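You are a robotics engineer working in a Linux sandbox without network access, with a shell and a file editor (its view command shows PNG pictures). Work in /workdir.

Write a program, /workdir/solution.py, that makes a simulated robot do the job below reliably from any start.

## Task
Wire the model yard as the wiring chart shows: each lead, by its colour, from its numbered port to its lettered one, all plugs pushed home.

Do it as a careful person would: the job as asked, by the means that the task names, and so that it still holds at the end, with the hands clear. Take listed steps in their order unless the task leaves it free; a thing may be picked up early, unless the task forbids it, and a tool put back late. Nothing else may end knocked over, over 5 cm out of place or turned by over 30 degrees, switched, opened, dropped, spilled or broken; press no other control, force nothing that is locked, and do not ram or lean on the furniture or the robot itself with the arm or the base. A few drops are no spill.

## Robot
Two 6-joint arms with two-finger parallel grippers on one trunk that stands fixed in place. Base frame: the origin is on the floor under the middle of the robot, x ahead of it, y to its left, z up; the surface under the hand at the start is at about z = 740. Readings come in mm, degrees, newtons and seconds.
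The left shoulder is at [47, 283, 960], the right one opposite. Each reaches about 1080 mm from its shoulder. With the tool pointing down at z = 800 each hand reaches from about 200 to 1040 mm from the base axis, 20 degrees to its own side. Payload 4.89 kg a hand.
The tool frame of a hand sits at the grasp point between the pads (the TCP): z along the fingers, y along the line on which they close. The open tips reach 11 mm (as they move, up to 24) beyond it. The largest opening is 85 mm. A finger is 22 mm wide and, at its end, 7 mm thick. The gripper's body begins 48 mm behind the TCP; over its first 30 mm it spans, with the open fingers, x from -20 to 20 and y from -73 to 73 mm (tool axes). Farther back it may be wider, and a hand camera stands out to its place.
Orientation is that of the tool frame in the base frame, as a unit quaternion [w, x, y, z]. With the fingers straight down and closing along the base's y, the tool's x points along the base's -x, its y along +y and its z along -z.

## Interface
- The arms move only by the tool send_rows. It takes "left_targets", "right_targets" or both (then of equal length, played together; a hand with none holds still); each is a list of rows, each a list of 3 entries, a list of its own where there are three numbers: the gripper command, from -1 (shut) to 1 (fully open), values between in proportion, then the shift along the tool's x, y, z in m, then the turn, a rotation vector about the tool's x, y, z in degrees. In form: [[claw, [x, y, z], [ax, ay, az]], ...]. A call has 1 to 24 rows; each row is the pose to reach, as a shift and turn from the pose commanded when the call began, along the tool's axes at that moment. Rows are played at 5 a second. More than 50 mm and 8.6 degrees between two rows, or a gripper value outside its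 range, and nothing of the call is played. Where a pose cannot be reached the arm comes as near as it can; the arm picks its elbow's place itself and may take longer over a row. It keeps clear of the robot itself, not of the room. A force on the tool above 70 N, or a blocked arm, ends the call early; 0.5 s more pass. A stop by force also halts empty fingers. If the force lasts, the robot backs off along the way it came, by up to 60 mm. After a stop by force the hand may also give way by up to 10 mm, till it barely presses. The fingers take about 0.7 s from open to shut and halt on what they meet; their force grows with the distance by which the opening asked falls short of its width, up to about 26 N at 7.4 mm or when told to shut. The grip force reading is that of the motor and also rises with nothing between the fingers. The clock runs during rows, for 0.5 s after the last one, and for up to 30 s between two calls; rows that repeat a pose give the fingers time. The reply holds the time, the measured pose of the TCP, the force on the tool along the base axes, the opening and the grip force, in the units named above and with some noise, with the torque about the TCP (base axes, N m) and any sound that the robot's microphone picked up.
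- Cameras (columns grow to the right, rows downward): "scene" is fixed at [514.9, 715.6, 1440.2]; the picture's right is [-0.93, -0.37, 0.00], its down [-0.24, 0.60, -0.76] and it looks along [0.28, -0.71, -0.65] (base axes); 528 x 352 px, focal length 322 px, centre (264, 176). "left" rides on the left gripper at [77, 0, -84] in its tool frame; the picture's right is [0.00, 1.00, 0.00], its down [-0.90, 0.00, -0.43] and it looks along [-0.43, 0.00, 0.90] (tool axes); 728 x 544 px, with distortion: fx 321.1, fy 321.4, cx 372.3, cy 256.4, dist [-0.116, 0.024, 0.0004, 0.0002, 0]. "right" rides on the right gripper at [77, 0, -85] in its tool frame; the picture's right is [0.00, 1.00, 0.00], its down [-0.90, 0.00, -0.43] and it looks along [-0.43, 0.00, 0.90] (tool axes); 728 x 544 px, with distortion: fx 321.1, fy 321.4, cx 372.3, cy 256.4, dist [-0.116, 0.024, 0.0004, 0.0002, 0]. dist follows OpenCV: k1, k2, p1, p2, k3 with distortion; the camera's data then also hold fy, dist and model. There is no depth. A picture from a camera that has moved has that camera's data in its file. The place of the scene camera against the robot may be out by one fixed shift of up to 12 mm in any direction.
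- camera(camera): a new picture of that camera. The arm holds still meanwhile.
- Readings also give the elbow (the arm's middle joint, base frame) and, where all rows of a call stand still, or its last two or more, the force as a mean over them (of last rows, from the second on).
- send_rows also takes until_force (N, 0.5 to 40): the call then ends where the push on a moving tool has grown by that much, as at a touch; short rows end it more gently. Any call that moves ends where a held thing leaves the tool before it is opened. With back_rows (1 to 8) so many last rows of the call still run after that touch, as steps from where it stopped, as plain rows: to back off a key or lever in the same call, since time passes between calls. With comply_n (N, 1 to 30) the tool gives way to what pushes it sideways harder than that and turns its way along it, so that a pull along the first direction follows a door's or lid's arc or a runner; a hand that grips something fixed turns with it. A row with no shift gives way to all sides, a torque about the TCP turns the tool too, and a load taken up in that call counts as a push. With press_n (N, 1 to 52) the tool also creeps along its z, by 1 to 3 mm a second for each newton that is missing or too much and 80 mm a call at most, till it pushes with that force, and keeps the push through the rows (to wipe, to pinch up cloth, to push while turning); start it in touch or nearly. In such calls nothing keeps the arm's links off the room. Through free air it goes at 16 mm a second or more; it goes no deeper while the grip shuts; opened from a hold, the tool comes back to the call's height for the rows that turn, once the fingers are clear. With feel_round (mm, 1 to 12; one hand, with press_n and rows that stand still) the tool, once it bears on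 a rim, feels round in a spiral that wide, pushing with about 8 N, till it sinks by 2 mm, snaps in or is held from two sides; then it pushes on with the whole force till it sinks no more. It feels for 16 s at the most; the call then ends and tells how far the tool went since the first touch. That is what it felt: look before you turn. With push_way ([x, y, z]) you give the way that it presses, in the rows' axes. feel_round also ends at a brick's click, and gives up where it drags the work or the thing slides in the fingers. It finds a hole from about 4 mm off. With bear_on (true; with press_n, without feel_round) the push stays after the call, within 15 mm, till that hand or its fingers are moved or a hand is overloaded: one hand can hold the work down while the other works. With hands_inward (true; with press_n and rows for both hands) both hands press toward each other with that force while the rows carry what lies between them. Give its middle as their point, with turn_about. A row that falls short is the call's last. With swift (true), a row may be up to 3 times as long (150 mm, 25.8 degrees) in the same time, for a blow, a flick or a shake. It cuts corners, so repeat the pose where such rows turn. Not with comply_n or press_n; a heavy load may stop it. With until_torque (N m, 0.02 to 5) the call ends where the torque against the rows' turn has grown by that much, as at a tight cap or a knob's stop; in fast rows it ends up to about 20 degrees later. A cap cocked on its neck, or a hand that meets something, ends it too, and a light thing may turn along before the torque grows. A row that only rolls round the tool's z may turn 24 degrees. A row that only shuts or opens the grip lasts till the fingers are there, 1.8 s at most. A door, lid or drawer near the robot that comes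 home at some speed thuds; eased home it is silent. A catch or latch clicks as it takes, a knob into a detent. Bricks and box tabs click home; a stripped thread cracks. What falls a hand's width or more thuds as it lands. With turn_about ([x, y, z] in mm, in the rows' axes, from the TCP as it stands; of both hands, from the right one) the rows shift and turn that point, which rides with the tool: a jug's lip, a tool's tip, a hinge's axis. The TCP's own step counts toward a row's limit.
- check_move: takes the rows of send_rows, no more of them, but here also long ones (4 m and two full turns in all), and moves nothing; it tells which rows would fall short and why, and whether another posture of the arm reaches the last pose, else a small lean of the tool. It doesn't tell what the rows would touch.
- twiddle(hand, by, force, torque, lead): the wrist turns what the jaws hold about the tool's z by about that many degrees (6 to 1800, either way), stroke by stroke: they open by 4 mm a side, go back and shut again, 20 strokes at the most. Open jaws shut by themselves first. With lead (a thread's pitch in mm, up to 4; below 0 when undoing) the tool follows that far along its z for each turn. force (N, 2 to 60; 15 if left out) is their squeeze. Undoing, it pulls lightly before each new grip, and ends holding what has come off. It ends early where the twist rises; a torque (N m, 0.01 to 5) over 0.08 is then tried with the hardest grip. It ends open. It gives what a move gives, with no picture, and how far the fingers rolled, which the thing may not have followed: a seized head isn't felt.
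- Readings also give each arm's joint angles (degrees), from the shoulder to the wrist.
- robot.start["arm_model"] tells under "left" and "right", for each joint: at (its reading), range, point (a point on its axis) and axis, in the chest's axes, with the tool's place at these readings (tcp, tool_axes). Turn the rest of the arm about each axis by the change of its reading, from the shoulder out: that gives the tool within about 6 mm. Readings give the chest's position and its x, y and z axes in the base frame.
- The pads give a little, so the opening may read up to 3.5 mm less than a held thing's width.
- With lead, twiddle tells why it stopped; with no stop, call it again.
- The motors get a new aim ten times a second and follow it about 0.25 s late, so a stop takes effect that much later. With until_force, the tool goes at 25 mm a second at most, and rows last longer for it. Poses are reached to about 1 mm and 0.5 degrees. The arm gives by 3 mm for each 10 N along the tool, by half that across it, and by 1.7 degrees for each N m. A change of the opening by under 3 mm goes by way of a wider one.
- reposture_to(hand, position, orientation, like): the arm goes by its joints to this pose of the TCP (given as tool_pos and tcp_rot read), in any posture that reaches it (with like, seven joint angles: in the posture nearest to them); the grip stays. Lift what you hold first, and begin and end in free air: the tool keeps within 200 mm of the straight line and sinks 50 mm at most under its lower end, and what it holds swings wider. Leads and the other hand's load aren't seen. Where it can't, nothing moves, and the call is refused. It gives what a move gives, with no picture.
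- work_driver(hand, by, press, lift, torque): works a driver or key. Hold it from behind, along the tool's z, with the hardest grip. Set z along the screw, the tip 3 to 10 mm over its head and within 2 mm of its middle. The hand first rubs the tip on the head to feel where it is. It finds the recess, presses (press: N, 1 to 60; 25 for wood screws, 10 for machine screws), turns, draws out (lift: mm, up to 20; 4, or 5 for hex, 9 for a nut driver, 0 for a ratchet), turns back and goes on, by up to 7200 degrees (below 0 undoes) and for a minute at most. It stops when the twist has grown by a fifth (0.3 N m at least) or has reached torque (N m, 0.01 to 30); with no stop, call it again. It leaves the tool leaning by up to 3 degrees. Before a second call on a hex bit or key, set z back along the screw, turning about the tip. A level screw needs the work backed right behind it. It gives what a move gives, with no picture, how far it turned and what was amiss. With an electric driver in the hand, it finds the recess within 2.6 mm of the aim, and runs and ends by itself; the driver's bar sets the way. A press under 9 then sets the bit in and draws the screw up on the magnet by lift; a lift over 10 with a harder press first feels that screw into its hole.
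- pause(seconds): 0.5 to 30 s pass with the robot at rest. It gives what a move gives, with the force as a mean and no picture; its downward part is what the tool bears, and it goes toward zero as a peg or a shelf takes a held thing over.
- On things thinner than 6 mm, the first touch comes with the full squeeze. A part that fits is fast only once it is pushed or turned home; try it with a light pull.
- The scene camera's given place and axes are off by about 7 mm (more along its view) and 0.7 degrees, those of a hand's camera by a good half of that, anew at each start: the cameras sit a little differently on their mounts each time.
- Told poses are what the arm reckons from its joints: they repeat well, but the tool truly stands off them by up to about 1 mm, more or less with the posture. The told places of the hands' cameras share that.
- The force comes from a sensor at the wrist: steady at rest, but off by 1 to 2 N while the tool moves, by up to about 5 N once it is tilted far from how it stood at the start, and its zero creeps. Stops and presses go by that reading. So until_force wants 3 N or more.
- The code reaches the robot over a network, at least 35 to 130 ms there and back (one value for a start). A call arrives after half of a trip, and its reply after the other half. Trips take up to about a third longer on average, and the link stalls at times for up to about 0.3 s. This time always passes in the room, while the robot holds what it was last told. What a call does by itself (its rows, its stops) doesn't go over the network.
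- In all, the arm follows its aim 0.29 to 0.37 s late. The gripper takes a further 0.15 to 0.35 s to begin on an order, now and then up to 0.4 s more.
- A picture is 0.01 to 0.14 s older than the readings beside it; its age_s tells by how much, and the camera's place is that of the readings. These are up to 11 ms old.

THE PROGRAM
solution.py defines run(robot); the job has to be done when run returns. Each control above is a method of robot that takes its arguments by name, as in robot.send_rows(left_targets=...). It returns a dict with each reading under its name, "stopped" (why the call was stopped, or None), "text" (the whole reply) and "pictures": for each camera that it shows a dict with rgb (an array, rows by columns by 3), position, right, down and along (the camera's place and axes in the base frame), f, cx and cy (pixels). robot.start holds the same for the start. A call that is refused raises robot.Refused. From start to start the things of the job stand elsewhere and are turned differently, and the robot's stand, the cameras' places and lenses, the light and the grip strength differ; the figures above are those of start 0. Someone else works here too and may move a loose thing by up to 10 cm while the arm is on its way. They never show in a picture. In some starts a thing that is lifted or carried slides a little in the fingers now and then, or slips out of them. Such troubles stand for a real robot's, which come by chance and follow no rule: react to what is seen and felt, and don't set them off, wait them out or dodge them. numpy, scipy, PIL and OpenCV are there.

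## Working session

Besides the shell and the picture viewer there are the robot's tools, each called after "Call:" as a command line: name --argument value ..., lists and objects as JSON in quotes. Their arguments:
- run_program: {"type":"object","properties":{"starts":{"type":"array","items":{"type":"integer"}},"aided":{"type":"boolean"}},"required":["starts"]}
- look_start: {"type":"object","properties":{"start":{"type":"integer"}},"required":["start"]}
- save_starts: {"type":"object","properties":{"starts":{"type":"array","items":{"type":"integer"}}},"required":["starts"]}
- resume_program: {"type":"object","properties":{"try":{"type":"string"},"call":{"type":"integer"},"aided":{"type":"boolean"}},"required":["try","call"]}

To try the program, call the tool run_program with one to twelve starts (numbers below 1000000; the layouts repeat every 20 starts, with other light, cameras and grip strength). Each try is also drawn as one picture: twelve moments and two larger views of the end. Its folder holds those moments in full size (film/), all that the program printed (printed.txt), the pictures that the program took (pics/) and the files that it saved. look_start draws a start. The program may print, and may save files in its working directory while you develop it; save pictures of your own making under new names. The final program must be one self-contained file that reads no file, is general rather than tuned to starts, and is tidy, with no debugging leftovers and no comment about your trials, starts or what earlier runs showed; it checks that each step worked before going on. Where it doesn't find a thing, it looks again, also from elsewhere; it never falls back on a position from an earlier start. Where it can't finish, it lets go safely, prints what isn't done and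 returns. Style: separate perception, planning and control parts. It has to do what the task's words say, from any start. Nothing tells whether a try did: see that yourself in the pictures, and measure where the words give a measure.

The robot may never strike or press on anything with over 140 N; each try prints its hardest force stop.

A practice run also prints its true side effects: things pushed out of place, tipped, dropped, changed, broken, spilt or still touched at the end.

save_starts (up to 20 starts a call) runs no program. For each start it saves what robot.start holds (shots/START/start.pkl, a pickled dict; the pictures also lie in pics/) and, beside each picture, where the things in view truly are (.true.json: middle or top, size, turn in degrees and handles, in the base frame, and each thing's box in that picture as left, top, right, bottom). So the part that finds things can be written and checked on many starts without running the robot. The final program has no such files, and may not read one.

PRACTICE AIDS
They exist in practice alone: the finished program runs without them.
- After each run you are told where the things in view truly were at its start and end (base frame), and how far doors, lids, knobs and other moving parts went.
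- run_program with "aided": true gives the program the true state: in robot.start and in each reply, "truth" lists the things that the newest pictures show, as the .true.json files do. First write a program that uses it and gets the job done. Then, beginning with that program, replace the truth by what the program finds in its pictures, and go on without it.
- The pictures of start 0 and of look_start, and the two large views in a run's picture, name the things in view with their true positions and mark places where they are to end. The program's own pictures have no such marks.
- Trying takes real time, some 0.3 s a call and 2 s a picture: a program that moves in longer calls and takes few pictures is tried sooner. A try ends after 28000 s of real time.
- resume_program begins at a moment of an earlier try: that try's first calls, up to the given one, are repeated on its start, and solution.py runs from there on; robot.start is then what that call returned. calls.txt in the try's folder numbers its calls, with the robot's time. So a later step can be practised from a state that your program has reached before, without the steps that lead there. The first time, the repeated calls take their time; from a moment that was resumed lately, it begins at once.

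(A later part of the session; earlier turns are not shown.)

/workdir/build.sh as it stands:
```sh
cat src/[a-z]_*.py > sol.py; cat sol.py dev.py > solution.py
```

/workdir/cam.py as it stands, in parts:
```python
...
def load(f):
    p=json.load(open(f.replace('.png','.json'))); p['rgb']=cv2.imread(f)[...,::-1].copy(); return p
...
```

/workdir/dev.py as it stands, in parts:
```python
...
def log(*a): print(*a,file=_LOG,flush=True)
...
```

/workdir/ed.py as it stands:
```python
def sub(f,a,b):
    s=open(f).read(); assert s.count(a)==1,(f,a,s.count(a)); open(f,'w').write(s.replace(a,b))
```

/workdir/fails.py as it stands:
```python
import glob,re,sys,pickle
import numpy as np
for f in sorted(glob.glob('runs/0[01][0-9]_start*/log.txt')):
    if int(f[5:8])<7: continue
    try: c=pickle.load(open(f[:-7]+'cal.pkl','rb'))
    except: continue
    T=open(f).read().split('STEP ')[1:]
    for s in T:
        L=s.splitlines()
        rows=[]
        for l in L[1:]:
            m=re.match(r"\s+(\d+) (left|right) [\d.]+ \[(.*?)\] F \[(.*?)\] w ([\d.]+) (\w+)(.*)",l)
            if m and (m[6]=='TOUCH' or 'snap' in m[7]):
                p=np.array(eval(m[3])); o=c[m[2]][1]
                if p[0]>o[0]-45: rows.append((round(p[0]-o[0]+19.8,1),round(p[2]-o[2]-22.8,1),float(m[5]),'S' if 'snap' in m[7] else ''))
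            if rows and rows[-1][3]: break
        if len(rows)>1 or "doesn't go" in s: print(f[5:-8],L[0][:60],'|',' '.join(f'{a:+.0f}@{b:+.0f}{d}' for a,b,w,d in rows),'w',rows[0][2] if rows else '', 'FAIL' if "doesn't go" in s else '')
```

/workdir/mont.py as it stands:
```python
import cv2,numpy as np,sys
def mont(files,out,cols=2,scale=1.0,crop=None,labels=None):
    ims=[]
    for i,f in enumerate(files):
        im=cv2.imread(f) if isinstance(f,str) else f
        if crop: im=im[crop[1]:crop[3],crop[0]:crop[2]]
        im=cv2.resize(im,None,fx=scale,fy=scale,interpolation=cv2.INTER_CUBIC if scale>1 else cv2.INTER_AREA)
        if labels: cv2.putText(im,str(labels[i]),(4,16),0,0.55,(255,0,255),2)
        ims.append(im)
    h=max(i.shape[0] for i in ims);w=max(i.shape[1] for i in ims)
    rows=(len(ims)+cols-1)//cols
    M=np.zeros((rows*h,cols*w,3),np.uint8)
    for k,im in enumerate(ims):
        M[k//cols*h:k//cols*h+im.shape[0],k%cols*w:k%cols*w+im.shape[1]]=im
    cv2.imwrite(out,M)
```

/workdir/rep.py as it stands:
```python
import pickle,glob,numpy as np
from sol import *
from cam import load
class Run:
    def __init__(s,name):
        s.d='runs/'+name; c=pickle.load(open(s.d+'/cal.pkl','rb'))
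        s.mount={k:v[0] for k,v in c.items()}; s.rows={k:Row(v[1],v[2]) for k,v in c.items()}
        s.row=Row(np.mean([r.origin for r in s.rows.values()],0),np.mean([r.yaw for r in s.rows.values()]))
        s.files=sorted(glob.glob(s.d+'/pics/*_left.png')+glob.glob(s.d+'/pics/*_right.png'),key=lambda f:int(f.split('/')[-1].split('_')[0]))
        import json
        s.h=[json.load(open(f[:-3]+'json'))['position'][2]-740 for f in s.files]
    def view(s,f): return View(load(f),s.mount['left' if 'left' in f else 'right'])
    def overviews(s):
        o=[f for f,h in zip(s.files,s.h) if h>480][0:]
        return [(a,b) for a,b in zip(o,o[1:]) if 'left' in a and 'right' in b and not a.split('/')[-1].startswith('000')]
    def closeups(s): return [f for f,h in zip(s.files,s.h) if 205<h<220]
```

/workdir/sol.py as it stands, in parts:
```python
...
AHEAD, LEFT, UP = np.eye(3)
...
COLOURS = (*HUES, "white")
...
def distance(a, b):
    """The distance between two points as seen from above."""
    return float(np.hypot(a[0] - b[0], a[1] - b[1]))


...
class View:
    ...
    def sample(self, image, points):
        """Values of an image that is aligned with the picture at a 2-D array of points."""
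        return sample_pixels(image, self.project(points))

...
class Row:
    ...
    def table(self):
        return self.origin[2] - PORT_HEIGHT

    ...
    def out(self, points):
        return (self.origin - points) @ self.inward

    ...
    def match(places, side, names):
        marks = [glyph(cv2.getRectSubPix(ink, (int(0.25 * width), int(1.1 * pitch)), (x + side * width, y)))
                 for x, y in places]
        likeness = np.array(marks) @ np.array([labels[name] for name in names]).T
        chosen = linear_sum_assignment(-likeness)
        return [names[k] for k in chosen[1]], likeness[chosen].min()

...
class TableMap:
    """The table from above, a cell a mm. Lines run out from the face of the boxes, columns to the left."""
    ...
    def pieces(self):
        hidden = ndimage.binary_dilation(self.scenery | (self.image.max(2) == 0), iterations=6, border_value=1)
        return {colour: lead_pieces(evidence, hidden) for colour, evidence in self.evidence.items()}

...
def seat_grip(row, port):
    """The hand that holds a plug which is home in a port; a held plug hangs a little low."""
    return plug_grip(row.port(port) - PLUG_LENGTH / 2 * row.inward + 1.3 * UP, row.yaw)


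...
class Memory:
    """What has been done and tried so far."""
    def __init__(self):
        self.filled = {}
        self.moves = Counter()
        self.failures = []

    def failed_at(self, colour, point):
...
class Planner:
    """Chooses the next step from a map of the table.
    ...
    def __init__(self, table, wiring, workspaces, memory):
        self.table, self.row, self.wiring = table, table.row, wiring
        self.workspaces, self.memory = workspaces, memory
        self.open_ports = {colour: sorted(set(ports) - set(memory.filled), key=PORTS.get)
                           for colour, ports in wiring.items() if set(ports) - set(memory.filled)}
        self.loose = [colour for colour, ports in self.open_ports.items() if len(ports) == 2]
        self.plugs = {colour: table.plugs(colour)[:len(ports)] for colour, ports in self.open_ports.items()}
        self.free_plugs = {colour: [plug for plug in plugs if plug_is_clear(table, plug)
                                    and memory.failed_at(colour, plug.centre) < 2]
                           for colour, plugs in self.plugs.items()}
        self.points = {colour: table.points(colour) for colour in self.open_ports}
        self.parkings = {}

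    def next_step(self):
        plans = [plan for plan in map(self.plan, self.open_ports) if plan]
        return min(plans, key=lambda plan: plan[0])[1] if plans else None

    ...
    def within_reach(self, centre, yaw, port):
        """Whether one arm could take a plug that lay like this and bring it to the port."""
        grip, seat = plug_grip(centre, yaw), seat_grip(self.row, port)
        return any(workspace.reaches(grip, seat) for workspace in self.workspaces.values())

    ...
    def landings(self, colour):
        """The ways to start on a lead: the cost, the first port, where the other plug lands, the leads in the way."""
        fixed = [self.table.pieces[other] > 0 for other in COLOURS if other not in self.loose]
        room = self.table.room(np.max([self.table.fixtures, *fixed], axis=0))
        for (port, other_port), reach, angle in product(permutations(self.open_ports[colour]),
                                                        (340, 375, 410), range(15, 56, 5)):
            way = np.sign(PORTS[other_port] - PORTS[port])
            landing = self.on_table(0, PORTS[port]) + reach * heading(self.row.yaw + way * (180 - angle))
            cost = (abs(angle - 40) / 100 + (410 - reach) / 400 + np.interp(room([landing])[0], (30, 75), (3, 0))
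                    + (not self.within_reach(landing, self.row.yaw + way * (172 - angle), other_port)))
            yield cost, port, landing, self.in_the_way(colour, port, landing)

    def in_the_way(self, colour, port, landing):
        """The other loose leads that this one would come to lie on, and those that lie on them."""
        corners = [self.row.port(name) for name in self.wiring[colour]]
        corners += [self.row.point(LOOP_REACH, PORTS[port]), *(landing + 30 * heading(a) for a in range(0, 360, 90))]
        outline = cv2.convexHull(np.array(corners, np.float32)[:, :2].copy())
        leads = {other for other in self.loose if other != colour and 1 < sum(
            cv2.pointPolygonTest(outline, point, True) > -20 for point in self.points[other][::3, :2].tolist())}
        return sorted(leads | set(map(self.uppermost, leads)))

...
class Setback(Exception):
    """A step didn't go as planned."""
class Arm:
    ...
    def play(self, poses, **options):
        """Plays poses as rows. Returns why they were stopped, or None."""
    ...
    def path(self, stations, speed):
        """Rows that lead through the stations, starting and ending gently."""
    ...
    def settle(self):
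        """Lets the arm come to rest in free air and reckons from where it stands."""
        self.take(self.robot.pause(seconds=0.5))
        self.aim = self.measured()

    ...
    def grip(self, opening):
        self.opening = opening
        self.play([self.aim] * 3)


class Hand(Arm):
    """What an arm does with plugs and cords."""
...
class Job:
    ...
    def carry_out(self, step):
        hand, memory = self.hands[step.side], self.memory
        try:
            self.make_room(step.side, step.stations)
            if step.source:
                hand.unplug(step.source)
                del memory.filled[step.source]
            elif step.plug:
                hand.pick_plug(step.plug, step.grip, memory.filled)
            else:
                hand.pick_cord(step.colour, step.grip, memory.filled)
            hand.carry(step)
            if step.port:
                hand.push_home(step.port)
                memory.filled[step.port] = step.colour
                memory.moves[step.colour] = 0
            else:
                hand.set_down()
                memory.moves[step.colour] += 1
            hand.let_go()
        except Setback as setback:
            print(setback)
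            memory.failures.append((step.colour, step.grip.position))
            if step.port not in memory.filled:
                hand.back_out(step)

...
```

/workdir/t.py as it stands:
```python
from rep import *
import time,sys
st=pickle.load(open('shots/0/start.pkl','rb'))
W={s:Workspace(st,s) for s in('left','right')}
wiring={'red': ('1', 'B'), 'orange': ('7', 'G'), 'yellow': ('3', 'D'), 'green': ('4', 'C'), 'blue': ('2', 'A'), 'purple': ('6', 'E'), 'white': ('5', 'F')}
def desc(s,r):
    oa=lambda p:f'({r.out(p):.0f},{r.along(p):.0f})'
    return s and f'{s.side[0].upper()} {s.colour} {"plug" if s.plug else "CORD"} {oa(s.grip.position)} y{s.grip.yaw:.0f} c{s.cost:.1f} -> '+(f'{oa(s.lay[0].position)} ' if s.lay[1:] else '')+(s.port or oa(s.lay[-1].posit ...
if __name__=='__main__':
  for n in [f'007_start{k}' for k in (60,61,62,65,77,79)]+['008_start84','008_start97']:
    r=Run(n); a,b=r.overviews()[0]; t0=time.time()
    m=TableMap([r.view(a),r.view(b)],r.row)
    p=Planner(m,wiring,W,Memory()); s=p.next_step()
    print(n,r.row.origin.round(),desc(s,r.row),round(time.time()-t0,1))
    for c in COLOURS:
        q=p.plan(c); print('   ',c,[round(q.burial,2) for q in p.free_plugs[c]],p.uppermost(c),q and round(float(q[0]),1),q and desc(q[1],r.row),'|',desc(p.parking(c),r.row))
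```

```bash
cd /workdir; python fails.py | grep ^013; for k in 141 151 153; do echo == $k; grep -E "STEP|SETBACK|pop" runs/013_start$k/log.txt | cut -c6-70 | paste - -; done; cat > ends.py <<'E'
"""last close views of the right-hand ports, and how deep each final press went"""
import sys,glob,re
from mont import mont
from rep import *
ims=[];labs=[]
for d in sorted(sum((glob.glob(f'runs/{n}_start*') for n in sys.argv[1:]),[])):
    im=cv2.imread(d+'/film.png'); ims.append(im[730:860,930:1200]); labs.append(d[5:])
mont(ims,'v/a.png',4,1.5,labels=labs)
E
python ends.py 011 013
```

```text
013_start141 14 R purple plug (53,234) y-14 c0.1 -> (290,-362) 6 | -6@+1 +1@+1S w 14.1 
013_start158 5 L green plug (307,263) y124 c0.0 -> C | -6@+0 -0@+1S w 14.0 
013_start158 9 L blue plug (268,267) y126 c0.0 -> A b0.56 | -9@-2 +0@+2S w 14.0 
013_start158 14 R purple plug (303,66) y122 c0.0 -> 6 | -8@-1 +2@+3S w 14.0 
013_start158 15 R white plug (412,7) y-94 c0.0 -> (314,34) F | -7@-1 +2@+2S w 14.0 
013_start158 18 R orange plug (296,-17) y138 c0.0 -> 7 | -7@+1 +2@+2S w 14.0 
== 141
1 L white plug (128,-226) y2 c1.1 -> (425,215) (425,-209)	2 R red plug (123,-79) y24 c1.7 -> (350,-275) (350,149)
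3 R white plug (423,-207) y-88 c0.4 -> (319,-114) F	4 R white plug (335,-119) y138 c0.0 -> 5
CK the white plug is hemmed in	5 R white plug (335,-119) y138 c0.0 -> 5
CK the white plug is hemmed in	6 L white plug (51,-230) y-0 c1.1 -> (425,215) (425,-209) from F
8 left 255.3 [688.2, -231.6, 794.5] F [0.4, 0.4, -0.6] w 14.1 Non	7 R white plug (425,-208) y-92 c0.4 -> (319,-114) F
8 L white plug (51,-230) y-0 c1.1 -> (425,215) (425,-209) from F	2 left 353.1 [688.6, -230.4, 794.2] F [0.3, 0.5, -0.5] w 14.1 Non
9 R white plug (425,-206) y-88 c0.4 -> (319,-114) F	10 L white plug (51,-230) y-0 c1.1 -> (425,215) (425,-209) from F
6 left 451.3 [688.5, -231.1, 795.2] F [0.5, 0.3, -0.5] w 14.1 Non	11 R yellow plug (74,-330) y2 c3.3 -> (410,65) (410,-359)
12 R orange plug (48,52) y-4 c0.0 -> (314,-372) 7	13 R orange plug (313,-371) y-128 c0.0 -> G
14 R purple plug (53,234) y-14 c0.1 -> (290,-362) 6	15 R purple plug (285,-352) y-118 c0.0 -> E
16 L blue plug (151,269) y-2 c0.3 -> (294,130) A	17 L blue plug (312,107) y-130 c0.0 -> 2
18 L green plug (139,2) y20 c0.0 -> (314,264) 4	19 L green plug (314,259) y124 c0.0 -> C
20 L yellow plug (410,-358) y-90 c0.0 -> (314,300) 3	21 L yellow plug (324,291) y126 c0.0 -> D
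22 L red plug (350,145) y88 c0.0 -> (314,-4) B	23 L red plug (312,5) y-122 c0.0 -> 1
24 R white plug (425,-208) y-88 c0.0 -> (314,34) F	25 R white plug (315,31) y128 c0.0 -> 5
== 151
1 L red plug (122,-133) y-22 c1.1 -> (425,215) (425,-209) b0.34	2 R white plug (97,-247) y4 c1.7 -> (350,185) (350,-239) b0.32
3 R orange plug (51,30) y4 c2.8 -> (335,-95) (335,329) b0.52	4 R orange plug (329,-72) y-90 c0.4 -> (319,-154) G
5 R orange plug (328,-134) y124 c0.0 -> 7	6 L purple plug (92,208) y-4 c2.3 -> (335,305) (335,-119)
7 L green plug (61,77) y-14 c0.1 -> (287,241) 4	8 L green plug (284,241) y122 c0.0 -> C
9 L blue plug (41,350) y6 c0.1 -> (287,313) 2	10 L blue plug (51,72) y0 c3.0 -> (440,455) (440,31) from 2
5 left 486.0 [788.1, 22.5, 794.2] F [0.4, -0.5, -1.0] w 14.0 None	11 L blue plug (441,27) y-86 c0.1 -> (287,313) 2
12 L blue plug (253,271) y106 c0.0 -> A	13 L purple plug (335,-118) y-88 c4.2 -> (440,455) (440,31)
14 L white plug (353,-241) y-82 c3.4 -> (335,275) (335,-149)	15 L yellow plug (221,-77) y-48 c0.1 -> (290,326) 3
16 L yellow plug (289,315) y118 c0.0 -> D	17 R purple plug (440,30) y-86 c0.0 -> (314,74) E
18 R purple plug (226,20) y122 c0.0 -> 6	19 L red plug (430,193) y80 c0.0 -> (314,-4) B
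20 L red plug (295,8) y-118 c0.0 -> 1	21 R white plug (335,-146) y-88 c0.0 -> (314,34) F
22 R white plug (312,30) y128 c0.0 -> 5	
== 153
1 L orange plug (100,-49) y22 c1.1 -> (425,215) (425,-209) b0.42	2 L green plug (55,81) y-16 c1.6 -> (425,365) (425,-59) b0.42
3 R red plug (112,-45) y-56 c2.0 -> (320,-365) (320,59)	4 R white plug (55,-237) y2 c0.1 -> (264,84) F
5 R white plug (255,78) y112 c0.0 -> 5	6 R purple plug (80,209) y6 c0.1 -> (265,75) E
7 R purple plug (272,82) y122 c0.0 -> 6	8 L blue plug (98,153) y-4 c0.0 -> (314,336) 2
9 L blue plug (299,314) y124 c0.0 -> A	10 R orange plug (430,-207) y-84 c3.6 -> (380,35) (380,-389) b0.3
11 L red plug (320,56) y88 c0.0 -> (314,-4) B	12 L red plug (314,-0) y-128 c0.0 -> 1
13 R orange plug (383,-387) y-88 c0.0 -> (314,-6) G	14 R orange plug (313,-5) y124 c0.0 -> 7
15 R yellow plug (11,-335) y26 c0.0 -> (314,-84) D	CK the yellow plug is hemmed in
16 R yellow plug (12,-335) y26 c0.0 -> (314,-84) D	CK the yellow plug is hemmed in
17 L green plug (415,-28) y-108 c0.0 -> (314,264) 4	18 L green plug (320,236) y126 c0.0 -> C
19 R yellow plug (-12,-383) y24 c0.1 -> (372,209) 3	20 L yellow plug (378,198) y148 c0.0 -> D
```

View /workdir/v/a.png

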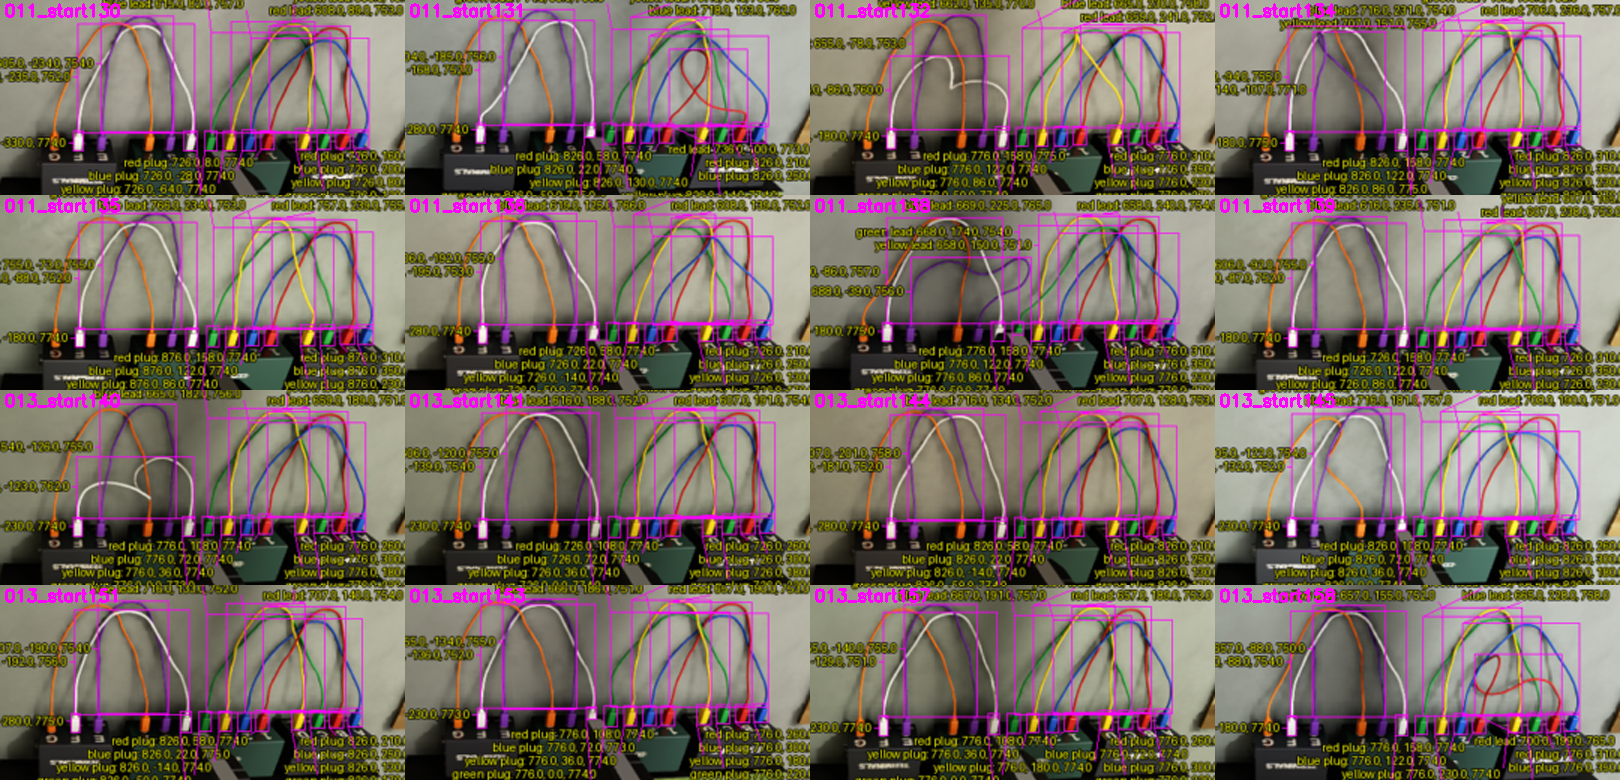

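```bash
cd /workdir && cat > snaps.py <<'E'
import glob,re,sys,pickle
import numpy as np
for f in sorted(sum((glob.glob(f'runs/{n}_start*/log.txt') for n in sys.argv[1:]),[])):
    c=pickle.load(open(f[:-7]+'cal.pkl','rb')); prev=None; out={'left':[],'right':[]}
    for l in open(f):
        m=re.match(r"\s+(\d+) (left|right) [\d.]+ \[(.*?)\] F \[(.*?)\] w ([\d.]+) (\w+)(.*)",l)
        if not m: continue
        p,F=np.array(eval(m[3])),np.array(eval(m[4]))
        if 'snap' in m[7] and prev is not None and p[0]-prev[0][0]<25:
            o=c[m[2]][1]; out[m[2]].append((prev[0][2]-o[2],p[2]-o[2],F[2]-prev[1][2],p[0]-o[0]))
        prev=p,F
    print(f[5:-8],*[f'{s[0]} n{len(v)} z0 %.1f z1 %.1f dFz %+.1f x %.1f | sd %.1f portz %.1f'%(*np.mean(v,0),np.std(np.array(v)[:,1]),c[s][1][2]) for s,v in out.items() if v],sep='  ')
E
python snaps.py 011 013; python - <<'E'
from mont import mont
f=[f'runs/013_start141/map{k:02d}.jpg' for k in (3,4,7,8,10,11)]+[f'runs/013_start151/map{k:02d}.jpg' for k in (9,10,11)]
mont(f,'v/a.png',3,0.45)
E
```

```text
011_start130  l n4 z0 22.6 z1 22.9 dFz +3.8 x -18.3 | sd 0.3 portz 772.3  r n10 z0 22.7 z1 22.7 dFz +3.0 x -19.0 | sd 0.4 portz 773.5
011_start131  l n7 z0 22.8 z1 22.6 dFz +1.4 x -18.8 | sd 0.2 portz 773.1  r n7 z0 22.7 z1 22.5 dFz +0.9 x -19.3 | sd 0.4 portz 773.5
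011_start132  l n8 z0 22.7 z1 22.8 dFz +2.8 x -18.4 | sd 0.3 portz 772.6  r n6 z0 22.7 z1 22.8 dFz +1.9 x -18.3 | sd 0.6 portz 772.9
011_start134  l n9 z0 22.6 z1 22.7 dFz +1.2 x -17.8 | sd 0.4 portz 773.0  r n5 z0 22.5 z1 22.7 dFz +2.5 x -18.1 | sd 0.4 portz 773.1
011_start135  l n10 z0 22.9 z1 22.4 dFz +0.9 x -17.6 | sd 0.4 portz 772.0  r n5 z0 23.4 z1 22.9 dFz +0.7 x -18.7 | sd 0.7 portz 772.6
011_start136  l n6 z0 22.8 z1 22.6 dFz +2.2 x -19.4 | sd 0.4 portz 772.9  r n8 z0 23.0 z1 22.9 dFz +1.5 x -18.2 | sd 0.3 portz 773.2
011_start138  l n10 z0 22.7 z1 22.6 dFz +2.7 x -19.5 | sd 0.5 portz 773.0  r n4 z0 22.9 z1 23.1 dFz +1.2 x -19.3 | sd 0.3 portz 773.0
011_start139  l n9 z0 22.7 z1 22.5 dFz +1.8 x -17.8 | sd 0.3 portz 772.3  r n5 z0 23.0 z1 22.8 dFz +2.9 x -19.0 | sd 0.3 portz 773.4
013_start140  l n9 z0 21.8 z1 22.1 dFz +2.9 x -19.2 | sd 0.7 portz 772.3  r n5 z0 21.8 z1 22.6 dFz +3.7 x -19.6 | sd 0.8 portz 772.4
013_start141  l n8 z0 21.5 z1 22.6 dFz +4.3 x -18.1 | sd 0.7 portz 773.0  r n9 z0 21.9 z1 22.7 dFz +3.5 x -19.6 | sd 0.7 portz 773.8
013_start144  l n7 z0 21.6 z1 21.8 dFz +2.5 x -17.9 | sd 0.4 portz 772.5  r n7 z0 21.9 z1 21.7 dFz +2.3 x -18.0 | sd 0.3 portz 773.1
013_start145  l n8 z0 21.7 z1 22.1 dFz +3.1 x -18.9 | sd 0.4 portz 772.2  r n6 z0 21.7 z1 22.3 dFz +2.8 x -19.2 | sd 0.5 portz 773.0
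013_start151  l n9 z0 22.0 z1 22.5 dFz +2.8 x -18.7 | sd 0.6 portz 772.7  r n6 z0 21.6 z1 22.3 dFz +3.4 x -18.4 | sd 0.7 portz 773.4
013_start153  l n7 z0 21.5 z1 22.3 dFz +3.5 x -17.4 | sd 0.3 portz 773.5  r n7 z0 21.7 z1 22.3 dFz +3.2 x -18.3 | sd 0.7 portz 772.4
013_start157  l n7 z0 21.7 z1 22.4 dFz +3.5 x -19.3 | sd 0.2 portz 772.3  r n7 z0 21.8 z1 22.5 dFz +2.7 x -18.0 | sd 0.2 portz 772.8
013_start158  l n9 z0 22.4 z1 23.5 dFz +3.5 x -19.6 | sd 0.7 portz 773.0  r n5 z0 23.9 z1 24.1 dFz +3.0 x -18.4 | sd 1.2 portz 773.2
```

View /workdir/v/a.png

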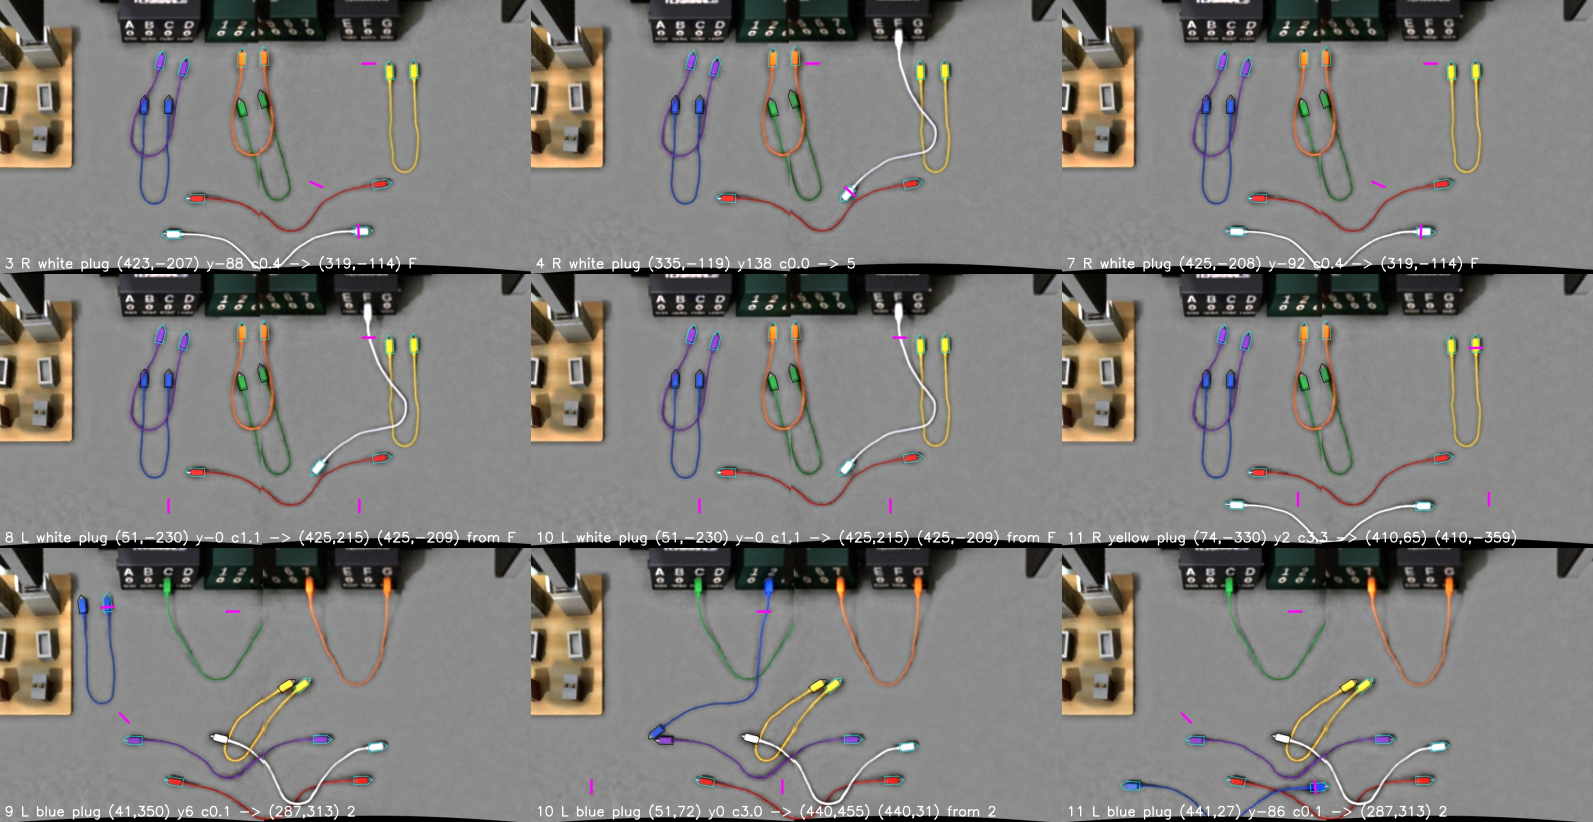

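```bash
cd /workdir && cp -r src old/src_lift3 && python - <<'E'
from ed import sub
sub('src/h_plan.py','row.inward + 1.3 * UP','row.inward + 2.6 * UP')
sub('src/h_plan.py','''        fixed = [self.table.pieces[other] > 0 for other in COLOURS if other not in self.loose]
        room = self.table.room(np.max([self.table.fixtures, *fixed], axis=0))
''','')
sub('src/h_plan.py','''            cost = (abs(angle - 40) / 100 + (410 - reach) / 400 + np.interp(room([landing])[0], (30, 75), (3, 0))
                    + (not self.within_reach(landing, self.row.yaw + way * (172 - angle), other_port)))
            yield cost, port, landing, self.in_the_way(colour, port, landing)
''','''            blockers = self.in_the_way(colour, port, landing)
            gap = min(room([landing])[0] for other, room in self.rooms.items() if other not in (colour, *blockers))
            cost = (abs(angle - 40) / 100 + (410 - reach) / 400 + np.interp(gap, (30, 80), (3, 0))
                    + 2 * sum(distance(landing, tried) < 60 for tried in self.memory.landings[colour])
                    + (not self.within_reach(landing, self.row.yaw + way * (172 - angle), other_port)))
            yield cost, port, landing, blockers
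''')
sub('src/h_plan.py','''        self.parkings = {}
''','''        self.rooms = {colour: table.room(table.fixtures | (pieces > 0)) for colour, pieces in table.pieces.items()}
        self.parkings = {}
''')
sub('src/h_plan.py','''        self.moves = Counter()
''','''        self.moves = Counter()
        self.landings = {colour: [] for colour in COLOURS}
''')
sub('src/p_job.py','''                memory.moves[step.colour] = 0
''','''                memory.moves[step.colour] = 0
                memory.landings[step.colour].append(step.lay[0].position)
''')
E
sh build.sh; cat > t9.py <<'E'
from t import *
import re
for n,step in (('013_start141',3),('013_start151',9),('013_start153',4),('011_start131',9),('010_start122',6),('010_start122',9)):
    r=Run(n); a,b=r.overviews()[step-1]; mem=Memory()
    for s in open(r.d+'/log.txt').read().split('STEP ')[1:step]:
        h=s.splitlines()[0]; m=re.search(r' ([A-G1-7])( b[\d.]+)?$',h)
        if 'from' in h: mem.filled.pop(h.split('from ')[1][0],None)
        elif m and 'SETBACK' not in s: mem.filled[m[1]]=h.split()[2]; mem.moves[h.split()[2]]=0
        elif 'SETBACK' not in s: mem.moves[h.split()[2]]+=1
    t0=time.time(); m=TableMap([r.view(a),r.view(b)],r.row,mem.filled)
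    for k in range(3):
        s=Planner(m,wiring,W,mem).next_step(); print(n,step,desc(s,r.row),round(time.time()-t0,1))
        if not s.port: break
        mem.landings[s.colour].append(s.lay[0].position)
E
python t9.py
cat > x2.py <<'E'

import random as _random
_carry=Hand.carry
_K=[0,None]
def _c(self,step):
    if _K[1] is None:
        _random.seed(int(self.robot.start['left_tool_pos'][0]*10)); _K[1]=dict(zip(_random.sample(range(1,17),4),(0.2,0.45,0.65,0.85)))
    _K[0]+=1
    if _K[0] not in _K[1]: return _carry(self,step)
    rows=self.path(step.stations,140); k=max(2,int(len(rows)*_K[1][_K[0]]))
    self.play(rows[:k]); log('LET GO at',self.position)
    self.grip(30); self.grip(0); self.settle()
    raise Setback('test: let go')
Hand.carry=_c
E
cat sol.py dev.py x2.py > solution.py
```

```text
Traceback (most recent call last):
  File "/workdir/t9.py", line 12, in <module>
    s=Planner(m,wiring,W,mem).next_step(); print(n,step,desc(s,r.row),round(time.time()-t0,1))
  File "/workdir/sol.py", line 749, in next_step
    plans = [plan for plan in map(self.plan, self.open_ports) if plan]
                              ~~~^^^^^^^^^^^^^^^^^^^^^^^^^^^^
  File "/workdir/sol.py", line 763, in plan
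    plan = self.first_plug(colour)
  File "/workdir/sol.py", line 859, in first_plug
    for (cost, port, landing, blockers), plug in product(self.landings(colour), self.free_plugs[colour]):
                                                 ~~~~~~~^^^^^^^^^^^^^^^^^^^^^^^^^^^^^^^^^^^^^^^^^^^^^^^^
  File "/workdir/sol.py", line 841, in landings
    gap = min(room([landing])[0] for other, room in self.rooms.items() if other not in (colour, *blockers))
ValueError: min() iterable argument is empty
```

```bash
cd /workdir && python - <<'E'
from ed import sub
sub('src/h_plan.py','''            gap = min(room([landing])[0] for other, room in self.rooms.items() if other not in (colour, *blockers))
''','''            staying = set(COLOURS) - {colour, *blockers}
            gap = min((self.rooms[other]([landing])[0] for other in staying), default=0)
''')
E
sh build.sh; python t9.py; cat sol.py dev.py x2.py > solution.py
```

```text
013_start141 3 R white plug (423,-207) y-88 c2.9 -> (319,-114) F 2.6
013_start141 3 R yellow plug (74,-330) y2 c3.1 -> (410,65) (410,-359) 3.9
013_start151 9 L blue plug (41,350) y6 c0.2 -> (240,312) 2 2.0
013_start151 9 L blue plug (41,350) y6 c0.9 -> (290,362) 2 2.8
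013_start151 9 L blue plug (41,350) y6 c2.2 -> (240,312) 2 3.6
013_start153 4 R white plug (55,-237) y2 c0.3 -> (240,10) F 2.4
013_start153 4 R white plug (55,-183) y2 c0.3 -> (219,-296) 5 3.5
013_start153 4 R white plug (55,-237) y2 c0.6 -> (215,77) F 4.6
011_start131 9 L blue plug (40,349) y6 c0.3 -> (219,332) 2 2.0
011_start131 9 L blue plug (40,349) y6 c2.3 -> (219,332) 2 2.8
011_start131 9 L blue plug (40,349) y6 c2.7 -> (264,386) 2 3.6
010_start122 6 R purple plug (319,64) y128 c0.0 -> 6 2.1
010_start122 6 R purple plug (319,64) y128 c0.0 -> 6 2.9
010_start122 6 R purple plug (319,64) y128 c0.0 -> 6 3.8
010_start122 9 L blue plug (112,291) y22 c0.0 -> (314,336) 2 1.8
010_start122 9 L blue plug (133,340) y22 c0.0 -> (314,36) A 2.4
010_start122 9 L blue plug (112,291) y22 c0.1 -> (355,277) 2 3.1
```

```bash
cd /workdir && sed -i 's/for a in range(0, 360, 90))\]/for a in range(0, 360, 45))]/' src/h_plan.py && sh build.sh; python t9.py | head -5; cat sol.py dev.py x2.py > solution.py
```

```text
013_start141 3 R yellow plug (74,-330) y2 c3.1 -> (410,65) (410,-359) 2.6
013_start151 9 L blue plug (41,350) y6 c0.2 -> (240,312) 2 2.0
013_start151 9 L blue plug (41,350) y6 c0.9 -> (290,362) 2 2.8
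013_start151 9 L blue plug (41,350) y6 c2.2 -> (240,312) 2 3.6
013_start153 4 R white plug (55,-237) y2 c0.3 -> (240,10) F 2.4
```

Call:
run_program --starts '[162,163,167,170,172,179]' --aided true

```text
start 162: the program ran to its end; ended at 420 s after 262 calls; force stops 0; side effects: none; picture: runs/014_start162/film.png
truly, at the start (base frame, mm): red lead middle [670.0, -159.0, 744.0]; red plug middle [798.0, -171.0, 747.0], turned -106.0 degrees; red plug middle [781.0, -222.0, 747.0], turned -108.0 degrees; blue lead middle [655.0, 170.0, 743.0]; blue plug middle [760.0, 243.0, 747.0], turned -67.0 degrees; blue plug middle [781.0, 193.0, 747.0], turned -67.0 degrees; yellow lead middle [761.0, -417.0, 743.0]; yellow plug middle [886.0, -447.0, 747.0], turned -116.0 degrees; yellow plug middle [862.0, -496.0, 747.0], turned -116.0 degrees; green lead middle [666.0, 61.0, 743.0]; green plug middle [792.0, 46.0, 747.0], turned -120.0 degrees; green plug middle [776.0, -7.0, 747.0], turned -110.0 degrees; white lead middle [727.0, -261.0, 743.0]; white plug middle [858.0, -237.0, 747.0], turned -104.0 degrees; white plug middle [845.0, -289.0, 747.0], turned -104.0 degrees; purple lead middle [743.0, 79.0, 743.0]
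truly, at the end (base frame, mm): red lead middle [670.0, -159.0, 743.0]; red plug middle [798.0, -171.0, 747.0], turned -107.0 degrees; red plug middle [781.0, -222.0, 747.0], turned -108.0 degrees; blue lead middle [766.0, 84.0, 752.0]; blue plug middle [876.0, 200.0, 774.0], turned -90.0 degrees; blue plug middle [876.0, -28.0, 774.0], turned -90.0 degrees; yellow lead middle [382.0, 80.0, 744.0]; yellow plug middle [520.0, 101.0, 747.0], turned 114.0 degrees; yellow plug middle [457.0, 182.0, 750.0], turned 126.0 degrees; green lead middle [440.0, 107.0, 743.0]; green plug middle [487.0, 314.0, 747.0], turned -6.0 degrees; green plug middle [466.0, -103.0, 749.0], turned -179.0 degrees; white lead middle [727.0, -261.0, 743.0]; white plug middle [858.0, -237.0, 747.0], turned -104.0 degrees; white plug middle [845.0, -289.0, 747.0], turned -104.0 degrees; purple lead middle [415.0, -115.0, 743.0]
t get through: it fell short
the left arm didn't get through: it fell short
the left arm didn't get through: it fell short
the left arm didn't get through: it fell short
the left arm didn't get through: it fell short
the left arm didn't get through: it fell short
the left arm didn't get through: it fell short
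the left arm didn't get through: it fell short
the left arm didn't get through: it fell short
the left arm didn't get through: it fell short
the left arm didn't get through: it fell short
the left arm didn't get through: it fell short
the left arm didn't get through: it fell short
the left arm didn't get through: it fell short
the left arm didn't get through: it fell short
the left arm didn't get through: it fell short
the left arm didn't get through: it fell short
the left arm didn't get through: it fell short
the left arm didn't get through: it fell short
the left arm didn't get through: it fell short
the left arm didn't get through: it fell short
the left arm didn't get through: it fell short
the left arm didn't get through: it fell short
the left arm didn't get through: it fell short
the left arm didn't get through: it fell short
the left arm didn't get through: it fell short
the left arm didn't get through: it fell short
the left arm didn't get through: it fell short
the left arm didn't get through: it fell short
the left arm didn't get through: it fell short
the left arm didn't get through: it fell short
the left arm didn't get through: it fell short
the left arm didn't get through: it fell short
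the left arm didn't get through: it fell short
the left arm didn't get through: it fell short
the left arm didn't get through: it fell short
the left arm didn't get through: it fell short
the left arm didn't get through: it fell short
the left arm didn't get through: it fell short
the left arm didn't get through: it fell short
the left arm didn't get through: it fell short
the left arm didn't get through: it fell short
the left arm didn't get through: it fell short
the left arm didn't get through: it fell short
the left arm didn't get through: it fell short
the left arm didn't get through: it fell short
the left arm didn't get through: it fell short
the left arm didn't get through: it fell short
the left arm didn't get through: it fell short
not done: red in port 1, red in port B, orange in port 7, orange in port G, yellow in port 3, yellow in port D, green in port 4, green in port C, purple in port 6, purple in port E, white in port 5, white in port F

start 163: the program ran to its end; ended at 1126 s after 592 calls; force stops 0; side effects: none; picture: runs/014_start163/film.png
truly, at the start (base frame, mm): red lead middle [672.0, -148.0, 743.0]; red plug middle [799.0, -130.0, 747.0], turned -94.0 degrees; red plug middle [795.0, -184.0, 747.0], turned -94.0 degrees; blue lead middle [652.0, 245.0, 743.0]; blue plug middle [789.0, 278.0, 747.0], turned -77.0 degrees; blue plug middle [758.0, 228.0, 747.0], turned -73.0 degrees; yellow lead middle [805.0, -352.0, 743.0]; yellow plug middle [929.0, -396.0, 747.0], turned -129.0 degrees; yellow plug middle [895.0, -439.0, 747.0], turned -129.0 degrees; green lead middle [640.0, 28.0, 743.0]; green plug middle [757.0, 80.0, 747.0], turned -78.0 degrees; green plug middle [768.0, 27.0, 747.0], turned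 -78.0 degrees; white lead middle [643.0, -271.0, 743.0]; white plug middle [765.0, -233.0, 747.0], turned -85.0 degrees; white plug middle [770.0, -286.0, 747.0], turned -85.0 degrees; purple lead middle [641.0, 145.0, 743.0]
truly, at the end (base frame, mm): red lead middle [757.0, 142.0, 756.0]; red plug middle [876.0, 210.0, 774.0], turned -90.0 degrees; red plug middle [876.0, 58.0, 774.0], turned -90.0 degrees; blue lead middle [767.0, 136.0, 751.0]; blue plug middle [876.0, 250.0, 774.0], turned -90.0 degrees; blue plug middle [876.0, 22.0, 774.0], turned -90.0 degrees; yellow lead middle [757.0, 48.0, 756.0]; yellow plug middle [876.0, 130.0, 774.0], turned -90.0 degrees; yellow plug middle [876.0, -14.0, 774.0], turned -90.0 degrees; green lead middle [770.0, 64.0, 758.0]; green plug middle [876.0, -50.0, 774.0], turned -6.0 degrees; green plug middle [876.0, 170.0, 774.0], turned -90.0 degrees; white lead middle [762.0, -182.0, 751.0]; white plug middle [876.0, -86.0, 774.0], turned -90.0 degrees; white plug middle [876.0, -279.0, 774.0], turned -90.0 degrees; purple lead middle [755.0, -187.0, 754.0]
test: let go
test: let go
test: let go
test: let go
all leads are wired

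start 167: the program ran to its end; ended at 1207 s after 610 calls; force stops 0; side effects: none; picture: runs/014_start167/film.png
truly, at the start (base frame, mm): red lead middle [468.0, 47.0, 743.0]; red plug middle [596.0, 36.0, 747.0], turned -94.0 degrees; red plug middle [584.0, 0.0, 747.0], turned -106.0 degrees; blue lead middle [478.0, 437.0, 743.0]; blue plug middle [605.0, 408.0, 747.0], turned -119.0 degrees; blue plug middle [579.0, 360.0, 747.0], turned -119.0 degrees; yellow lead middle [639.0, -247.0, 743.0]; yellow plug middle [761.0, -288.0, 747.0], turned -121.0 degrees; yellow plug middle [733.0, -335.0, 747.0], turned -121.0 degrees; green lead middle [566.0, 118.0, 743.0]; green plug middle [680.0, 180.0, 747.0], turned -73.0 degrees; green plug middle [694.0, 127.0, 747.0], turned -74.0 degrees; white lead middle [513.0, -183.0, 743.0]; white plug middle [624.0, -117.0, 747.0], turned -70.0 degrees; white plug middle [641.0, -169.0, 747.0], turned -70.0 degrees; purple lead middle [532.0, 272.0, 743.0]
truly, at the end (base frame, mm): red lead middle [683.0, 211.0, 752.0]; red plug middle [726.0, 158.0, 774.0], turned -90.0 degrees; red plug middle [726.0, 310.0, 775.0], turned -90.0 degrees; blue lead middle [622.0, 219.0, 766.0]; blue plug middle [726.0, 350.0, 774.0], turned 90.0 degrees; blue plug middle [726.0, 122.0, 774.0], turned -90.0 degrees; yellow lead middle [614.0, 167.0, 765.0]; yellow plug middle [726.0, 86.0, 774.0], turned 90.0 degrees; yellow plug middle [726.0, 231.0, 774.0], turned -132.0 degrees; green lead middle [614.0, 165.0, 752.0]; green plug middle [726.0, 271.0, 774.0], turned -91.0 degrees; green plug middle [726.0, 50.0, 774.0], turned -90.0 degrees; white lead middle [611.0, -80.0, 756.0]; white plug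 middle [726.0, 14.0, 774.0], turned -90.0 degrees; white plug middle [726.0, -180.0, 774.0], turned -90.0 degrees; purple lead middle [606.0, -79.0, 759.0]
test: let go
test: let go
test: let go
test: let go
all leads are wired

start 170: the program ran to its end; ended at 1341 s after 712 calls; force stops 0; side effects: none; picture: runs/014_start170/film.png
truly, at the start (base frame, mm): red lead middle [492.0, -237.0, 744.0]; red plug middle [597.0, -189.0, 747.0], turned -89.0 degrees; red plug middle [631.0, -238.0, 747.0], turned -85.0 degrees; blue lead middle [443.0, 209.0, 743.0]; blue plug middle [565.0, 246.0, 747.0], turned -85.0 degrees; blue plug middle [570.0, 192.0, 747.0], turned -85.0 degrees; yellow lead middle [524.0, -452.0, 743.0]; yellow plug middle [631.0, -381.0, 747.0], turned -68.0 degrees; yellow plug middle [651.0, -431.0, 747.0], turned -68.0 degrees; green lead middle [493.0, 45.0, 743.0]; green plug middle [620.0, 25.0, 747.0], turned -111.0 degrees; green plug middle [601.0, -26.0, 747.0], turned -111.0 degrees; white lead middle [492.0, -273.0, 743.0]; white plug middle [620.0, -284.0, 747.0], turned -99.0 degrees; white plug middle [606.0, -331.0, 747.0], turned -106.0 degrees; purple lead middle [556.0, 140.0, 743.0]
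truly, at the end (base frame, mm): red lead middle [608.0, 87.0, 753.0]; red plug middle [726.0, 160.0, 774.0], turned -90.0 degrees; red plug middle [726.0, 8.0, 774.0], turned -90.0 degrees; blue lead middle [617.0, 85.0, 752.0]; blue plug middle [726.0, 200.0, 774.0], turned -90.0 degrees; blue plug middle [726.0, -28.0, 774.0], turned -90.0 degrees; yellow lead middle [606.0, 12.0, 753.0]; yellow plug middle [726.0, 80.0, 774.0], turned -90.0 degrees; yellow plug middle [726.0, -64.0, 774.0], turned -90.0 degrees; green lead middle [614.0, 10.0, 752.0]; green plug middle [726.0, 120.0, 774.0], turned -90.0 degrees; green plug middle [726.0, -100.0, 774.0], turned -90.0 degrees; white lead middle [613.0, -236.0, 750.0]; white plug middle [726.0, -136.0, 774.0], turned -89.0 degrees; white plug middle [726.0, -330.0, 774.0], turned -89.0 degrees; purple lead middle [606.0, -226.0, 757.0]
test: let go
test: let go
the plug doesn't go into port 6
test: let go
the orange plug is not where it was
the orange plug is hemmed in
test: let go
all leads are wired

start 172: the program ran to its end; ended at 1093 s after 578 calls; force stops 0; side effects: none; picture: runs/014_start172/film.png
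truly, at the start (base frame, mm): red lead middle [579.0, -28.0, 744.0]; red plug middle [706.0, -15.0, 747.0], turned -98.0 degrees; red plug middle [698.0, -68.0, 747.0], turned -98.0 degrees; blue lead middle [602.0, 402.0, 743.0]; blue plug middle [730.0, 393.0, 747.0], turned -106.0 degrees; blue plug middle [714.0, 341.0, 747.0], turned -106.0 degrees; yellow lead middle [599.0, -327.0, 743.0]; yellow plug middle [715.0, -273.0, 747.0], turned -77.0 degrees; yellow plug middle [727.0, -326.0, 747.0], turned -77.0 degrees; green lead middle [569.0, 122.0, 743.0]; green plug middle [686.0, 174.0, 747.0], turned -78.0 degrees; green plug middle [697.0, 121.0, 747.0], turned -78.0 degrees; white lead middle [499.0, -96.0, 743.0]; white plug middle [621.0, -56.0, 747.0], turned -84.0 degrees; white plug middle [627.0, -109.0, 747.0], turned -84.0 degrees; purple lead middle [545.0, 252.0, 743.0]
truly, at the end (base frame, mm): red lead middle [658.0, 225.0, 753.0]; red plug middle [776.0, 310.0, 774.0], turned -90.0 degrees; red plug middle [776.0, 158.0, 774.0], turned -90.0 degrees; blue lead middle [666.0, 233.0, 753.0]; blue plug middle [776.0, 350.0, 774.0], turned -90.0 degrees; blue plug middle [776.0, 122.0, 774.0], turned -90.0 degrees; yellow lead middle [661.0, 137.0, 767.0]; yellow plug middle [776.0, 230.0, 774.0], turned 90.0 degrees; yellow plug middle [776.0, 86.0, 774.0], turned -90.0 degrees; green lead middle [672.0, 150.0, 771.0]; green plug middle [776.0, 270.0, 774.0], turned 90.0 degrees; green plug middle [776.0, 50.0, 774.0], turned 73.0 degrees; white lead middle [661.0, -83.0, 751.0]; white plug middle [776.0, 14.0, 774.0], turned -90.0 degrees; white plug middle [776.0, -180.0, 774.0], turned -90.0 degrees; purple lead middle [679.0,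 -68.0, 765.0]
test: let go
test: let go
test: let go
the purple plug is hemmed in
the purple plug is hemmed in
test: let go
all leads are wired

start 179: the program ran to its end; ended at 1222 s after 631 calls; force stops 0; side effects: none; picture: runs/014_start179/film.png
truly, at the start (base frame, mm): red lead middle [507.0, -53.0, 745.0]; red plug middle [636.0, -42.0, 747.0], turned -95.0 degrees; red plug middle [628.0, -95.0, 747.0], turned -97.0 degrees; blue lead middle [459.0, 424.0, 743.0]; blue plug middle [580.0, 383.0, 747.0], turned -121.0 degrees; blue plug middle [553.0, 336.0, 747.0], turned -121.0 degrees; yellow lead middle [554.0, -339.0, 743.0]; yellow plug middle [674.0, -293.0, 747.0], turned -81.0 degrees; yellow plug middle [683.0, -346.0, 747.0], turned -81.0 degrees; green lead middle [534.0, 129.0, 743.0]; green plug middle [653.0, 178.0, 747.0], turned -80.0 degrees; green plug middle [663.0, 125.0, 747.0], turned -80.0 degrees; white lead middle [579.0, -95.0, 743.0]; white plug middle [706.0, -109.0, 747.0], turned -108.0 degrees; white plug middle [689.0, -160.0, 747.0], turned -108.0 degrees; purple lead middle [481.0, 206.0, 743.0]
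truly, at the end (base frame, mm): red lead middle [608.0, 230.0, 752.0]; red plug middle [726.0, 310.0, 774.0], turned -90.0 degrees; red plug middle [726.0, 158.0, 774.0], turned -90.0 degrees; blue lead middle [616.0, 236.0, 752.0]; blue plug middle [726.0, 350.0, 774.0], turned -90.0 degrees; blue plug middle [726.0, 122.0, 774.0], turned -90.0 degrees; yellow lead middle [607.0, 164.0, 753.0]; yellow plug middle [726.0, 230.0, 774.0], turned -90.0 degrees; yellow plug middle [726.0, 86.0, 774.0], turned -90.0 degrees; green lead middle [615.0, 156.0, 752.0]; green plug middle [726.0, 270.0, 774.0], turned -90.0 degrees; green plug middle [726.0, 50.0, 774.0], turned -90.0 degrees; white lead middle [611.0, -85.0, 752.0]; white plug middle [726.0, 14.0, 774.0], turned -90.0 degrees; white plug middle [726.0, -180.0, 774.0], turned -90.0 degrees; purple lead middle [609.0, -88.0, 752.0]
test: let go
test: let go
test: let go
the green plug is hemmed in
the green plug is hemmed in
test: let go
all leads are wired
```

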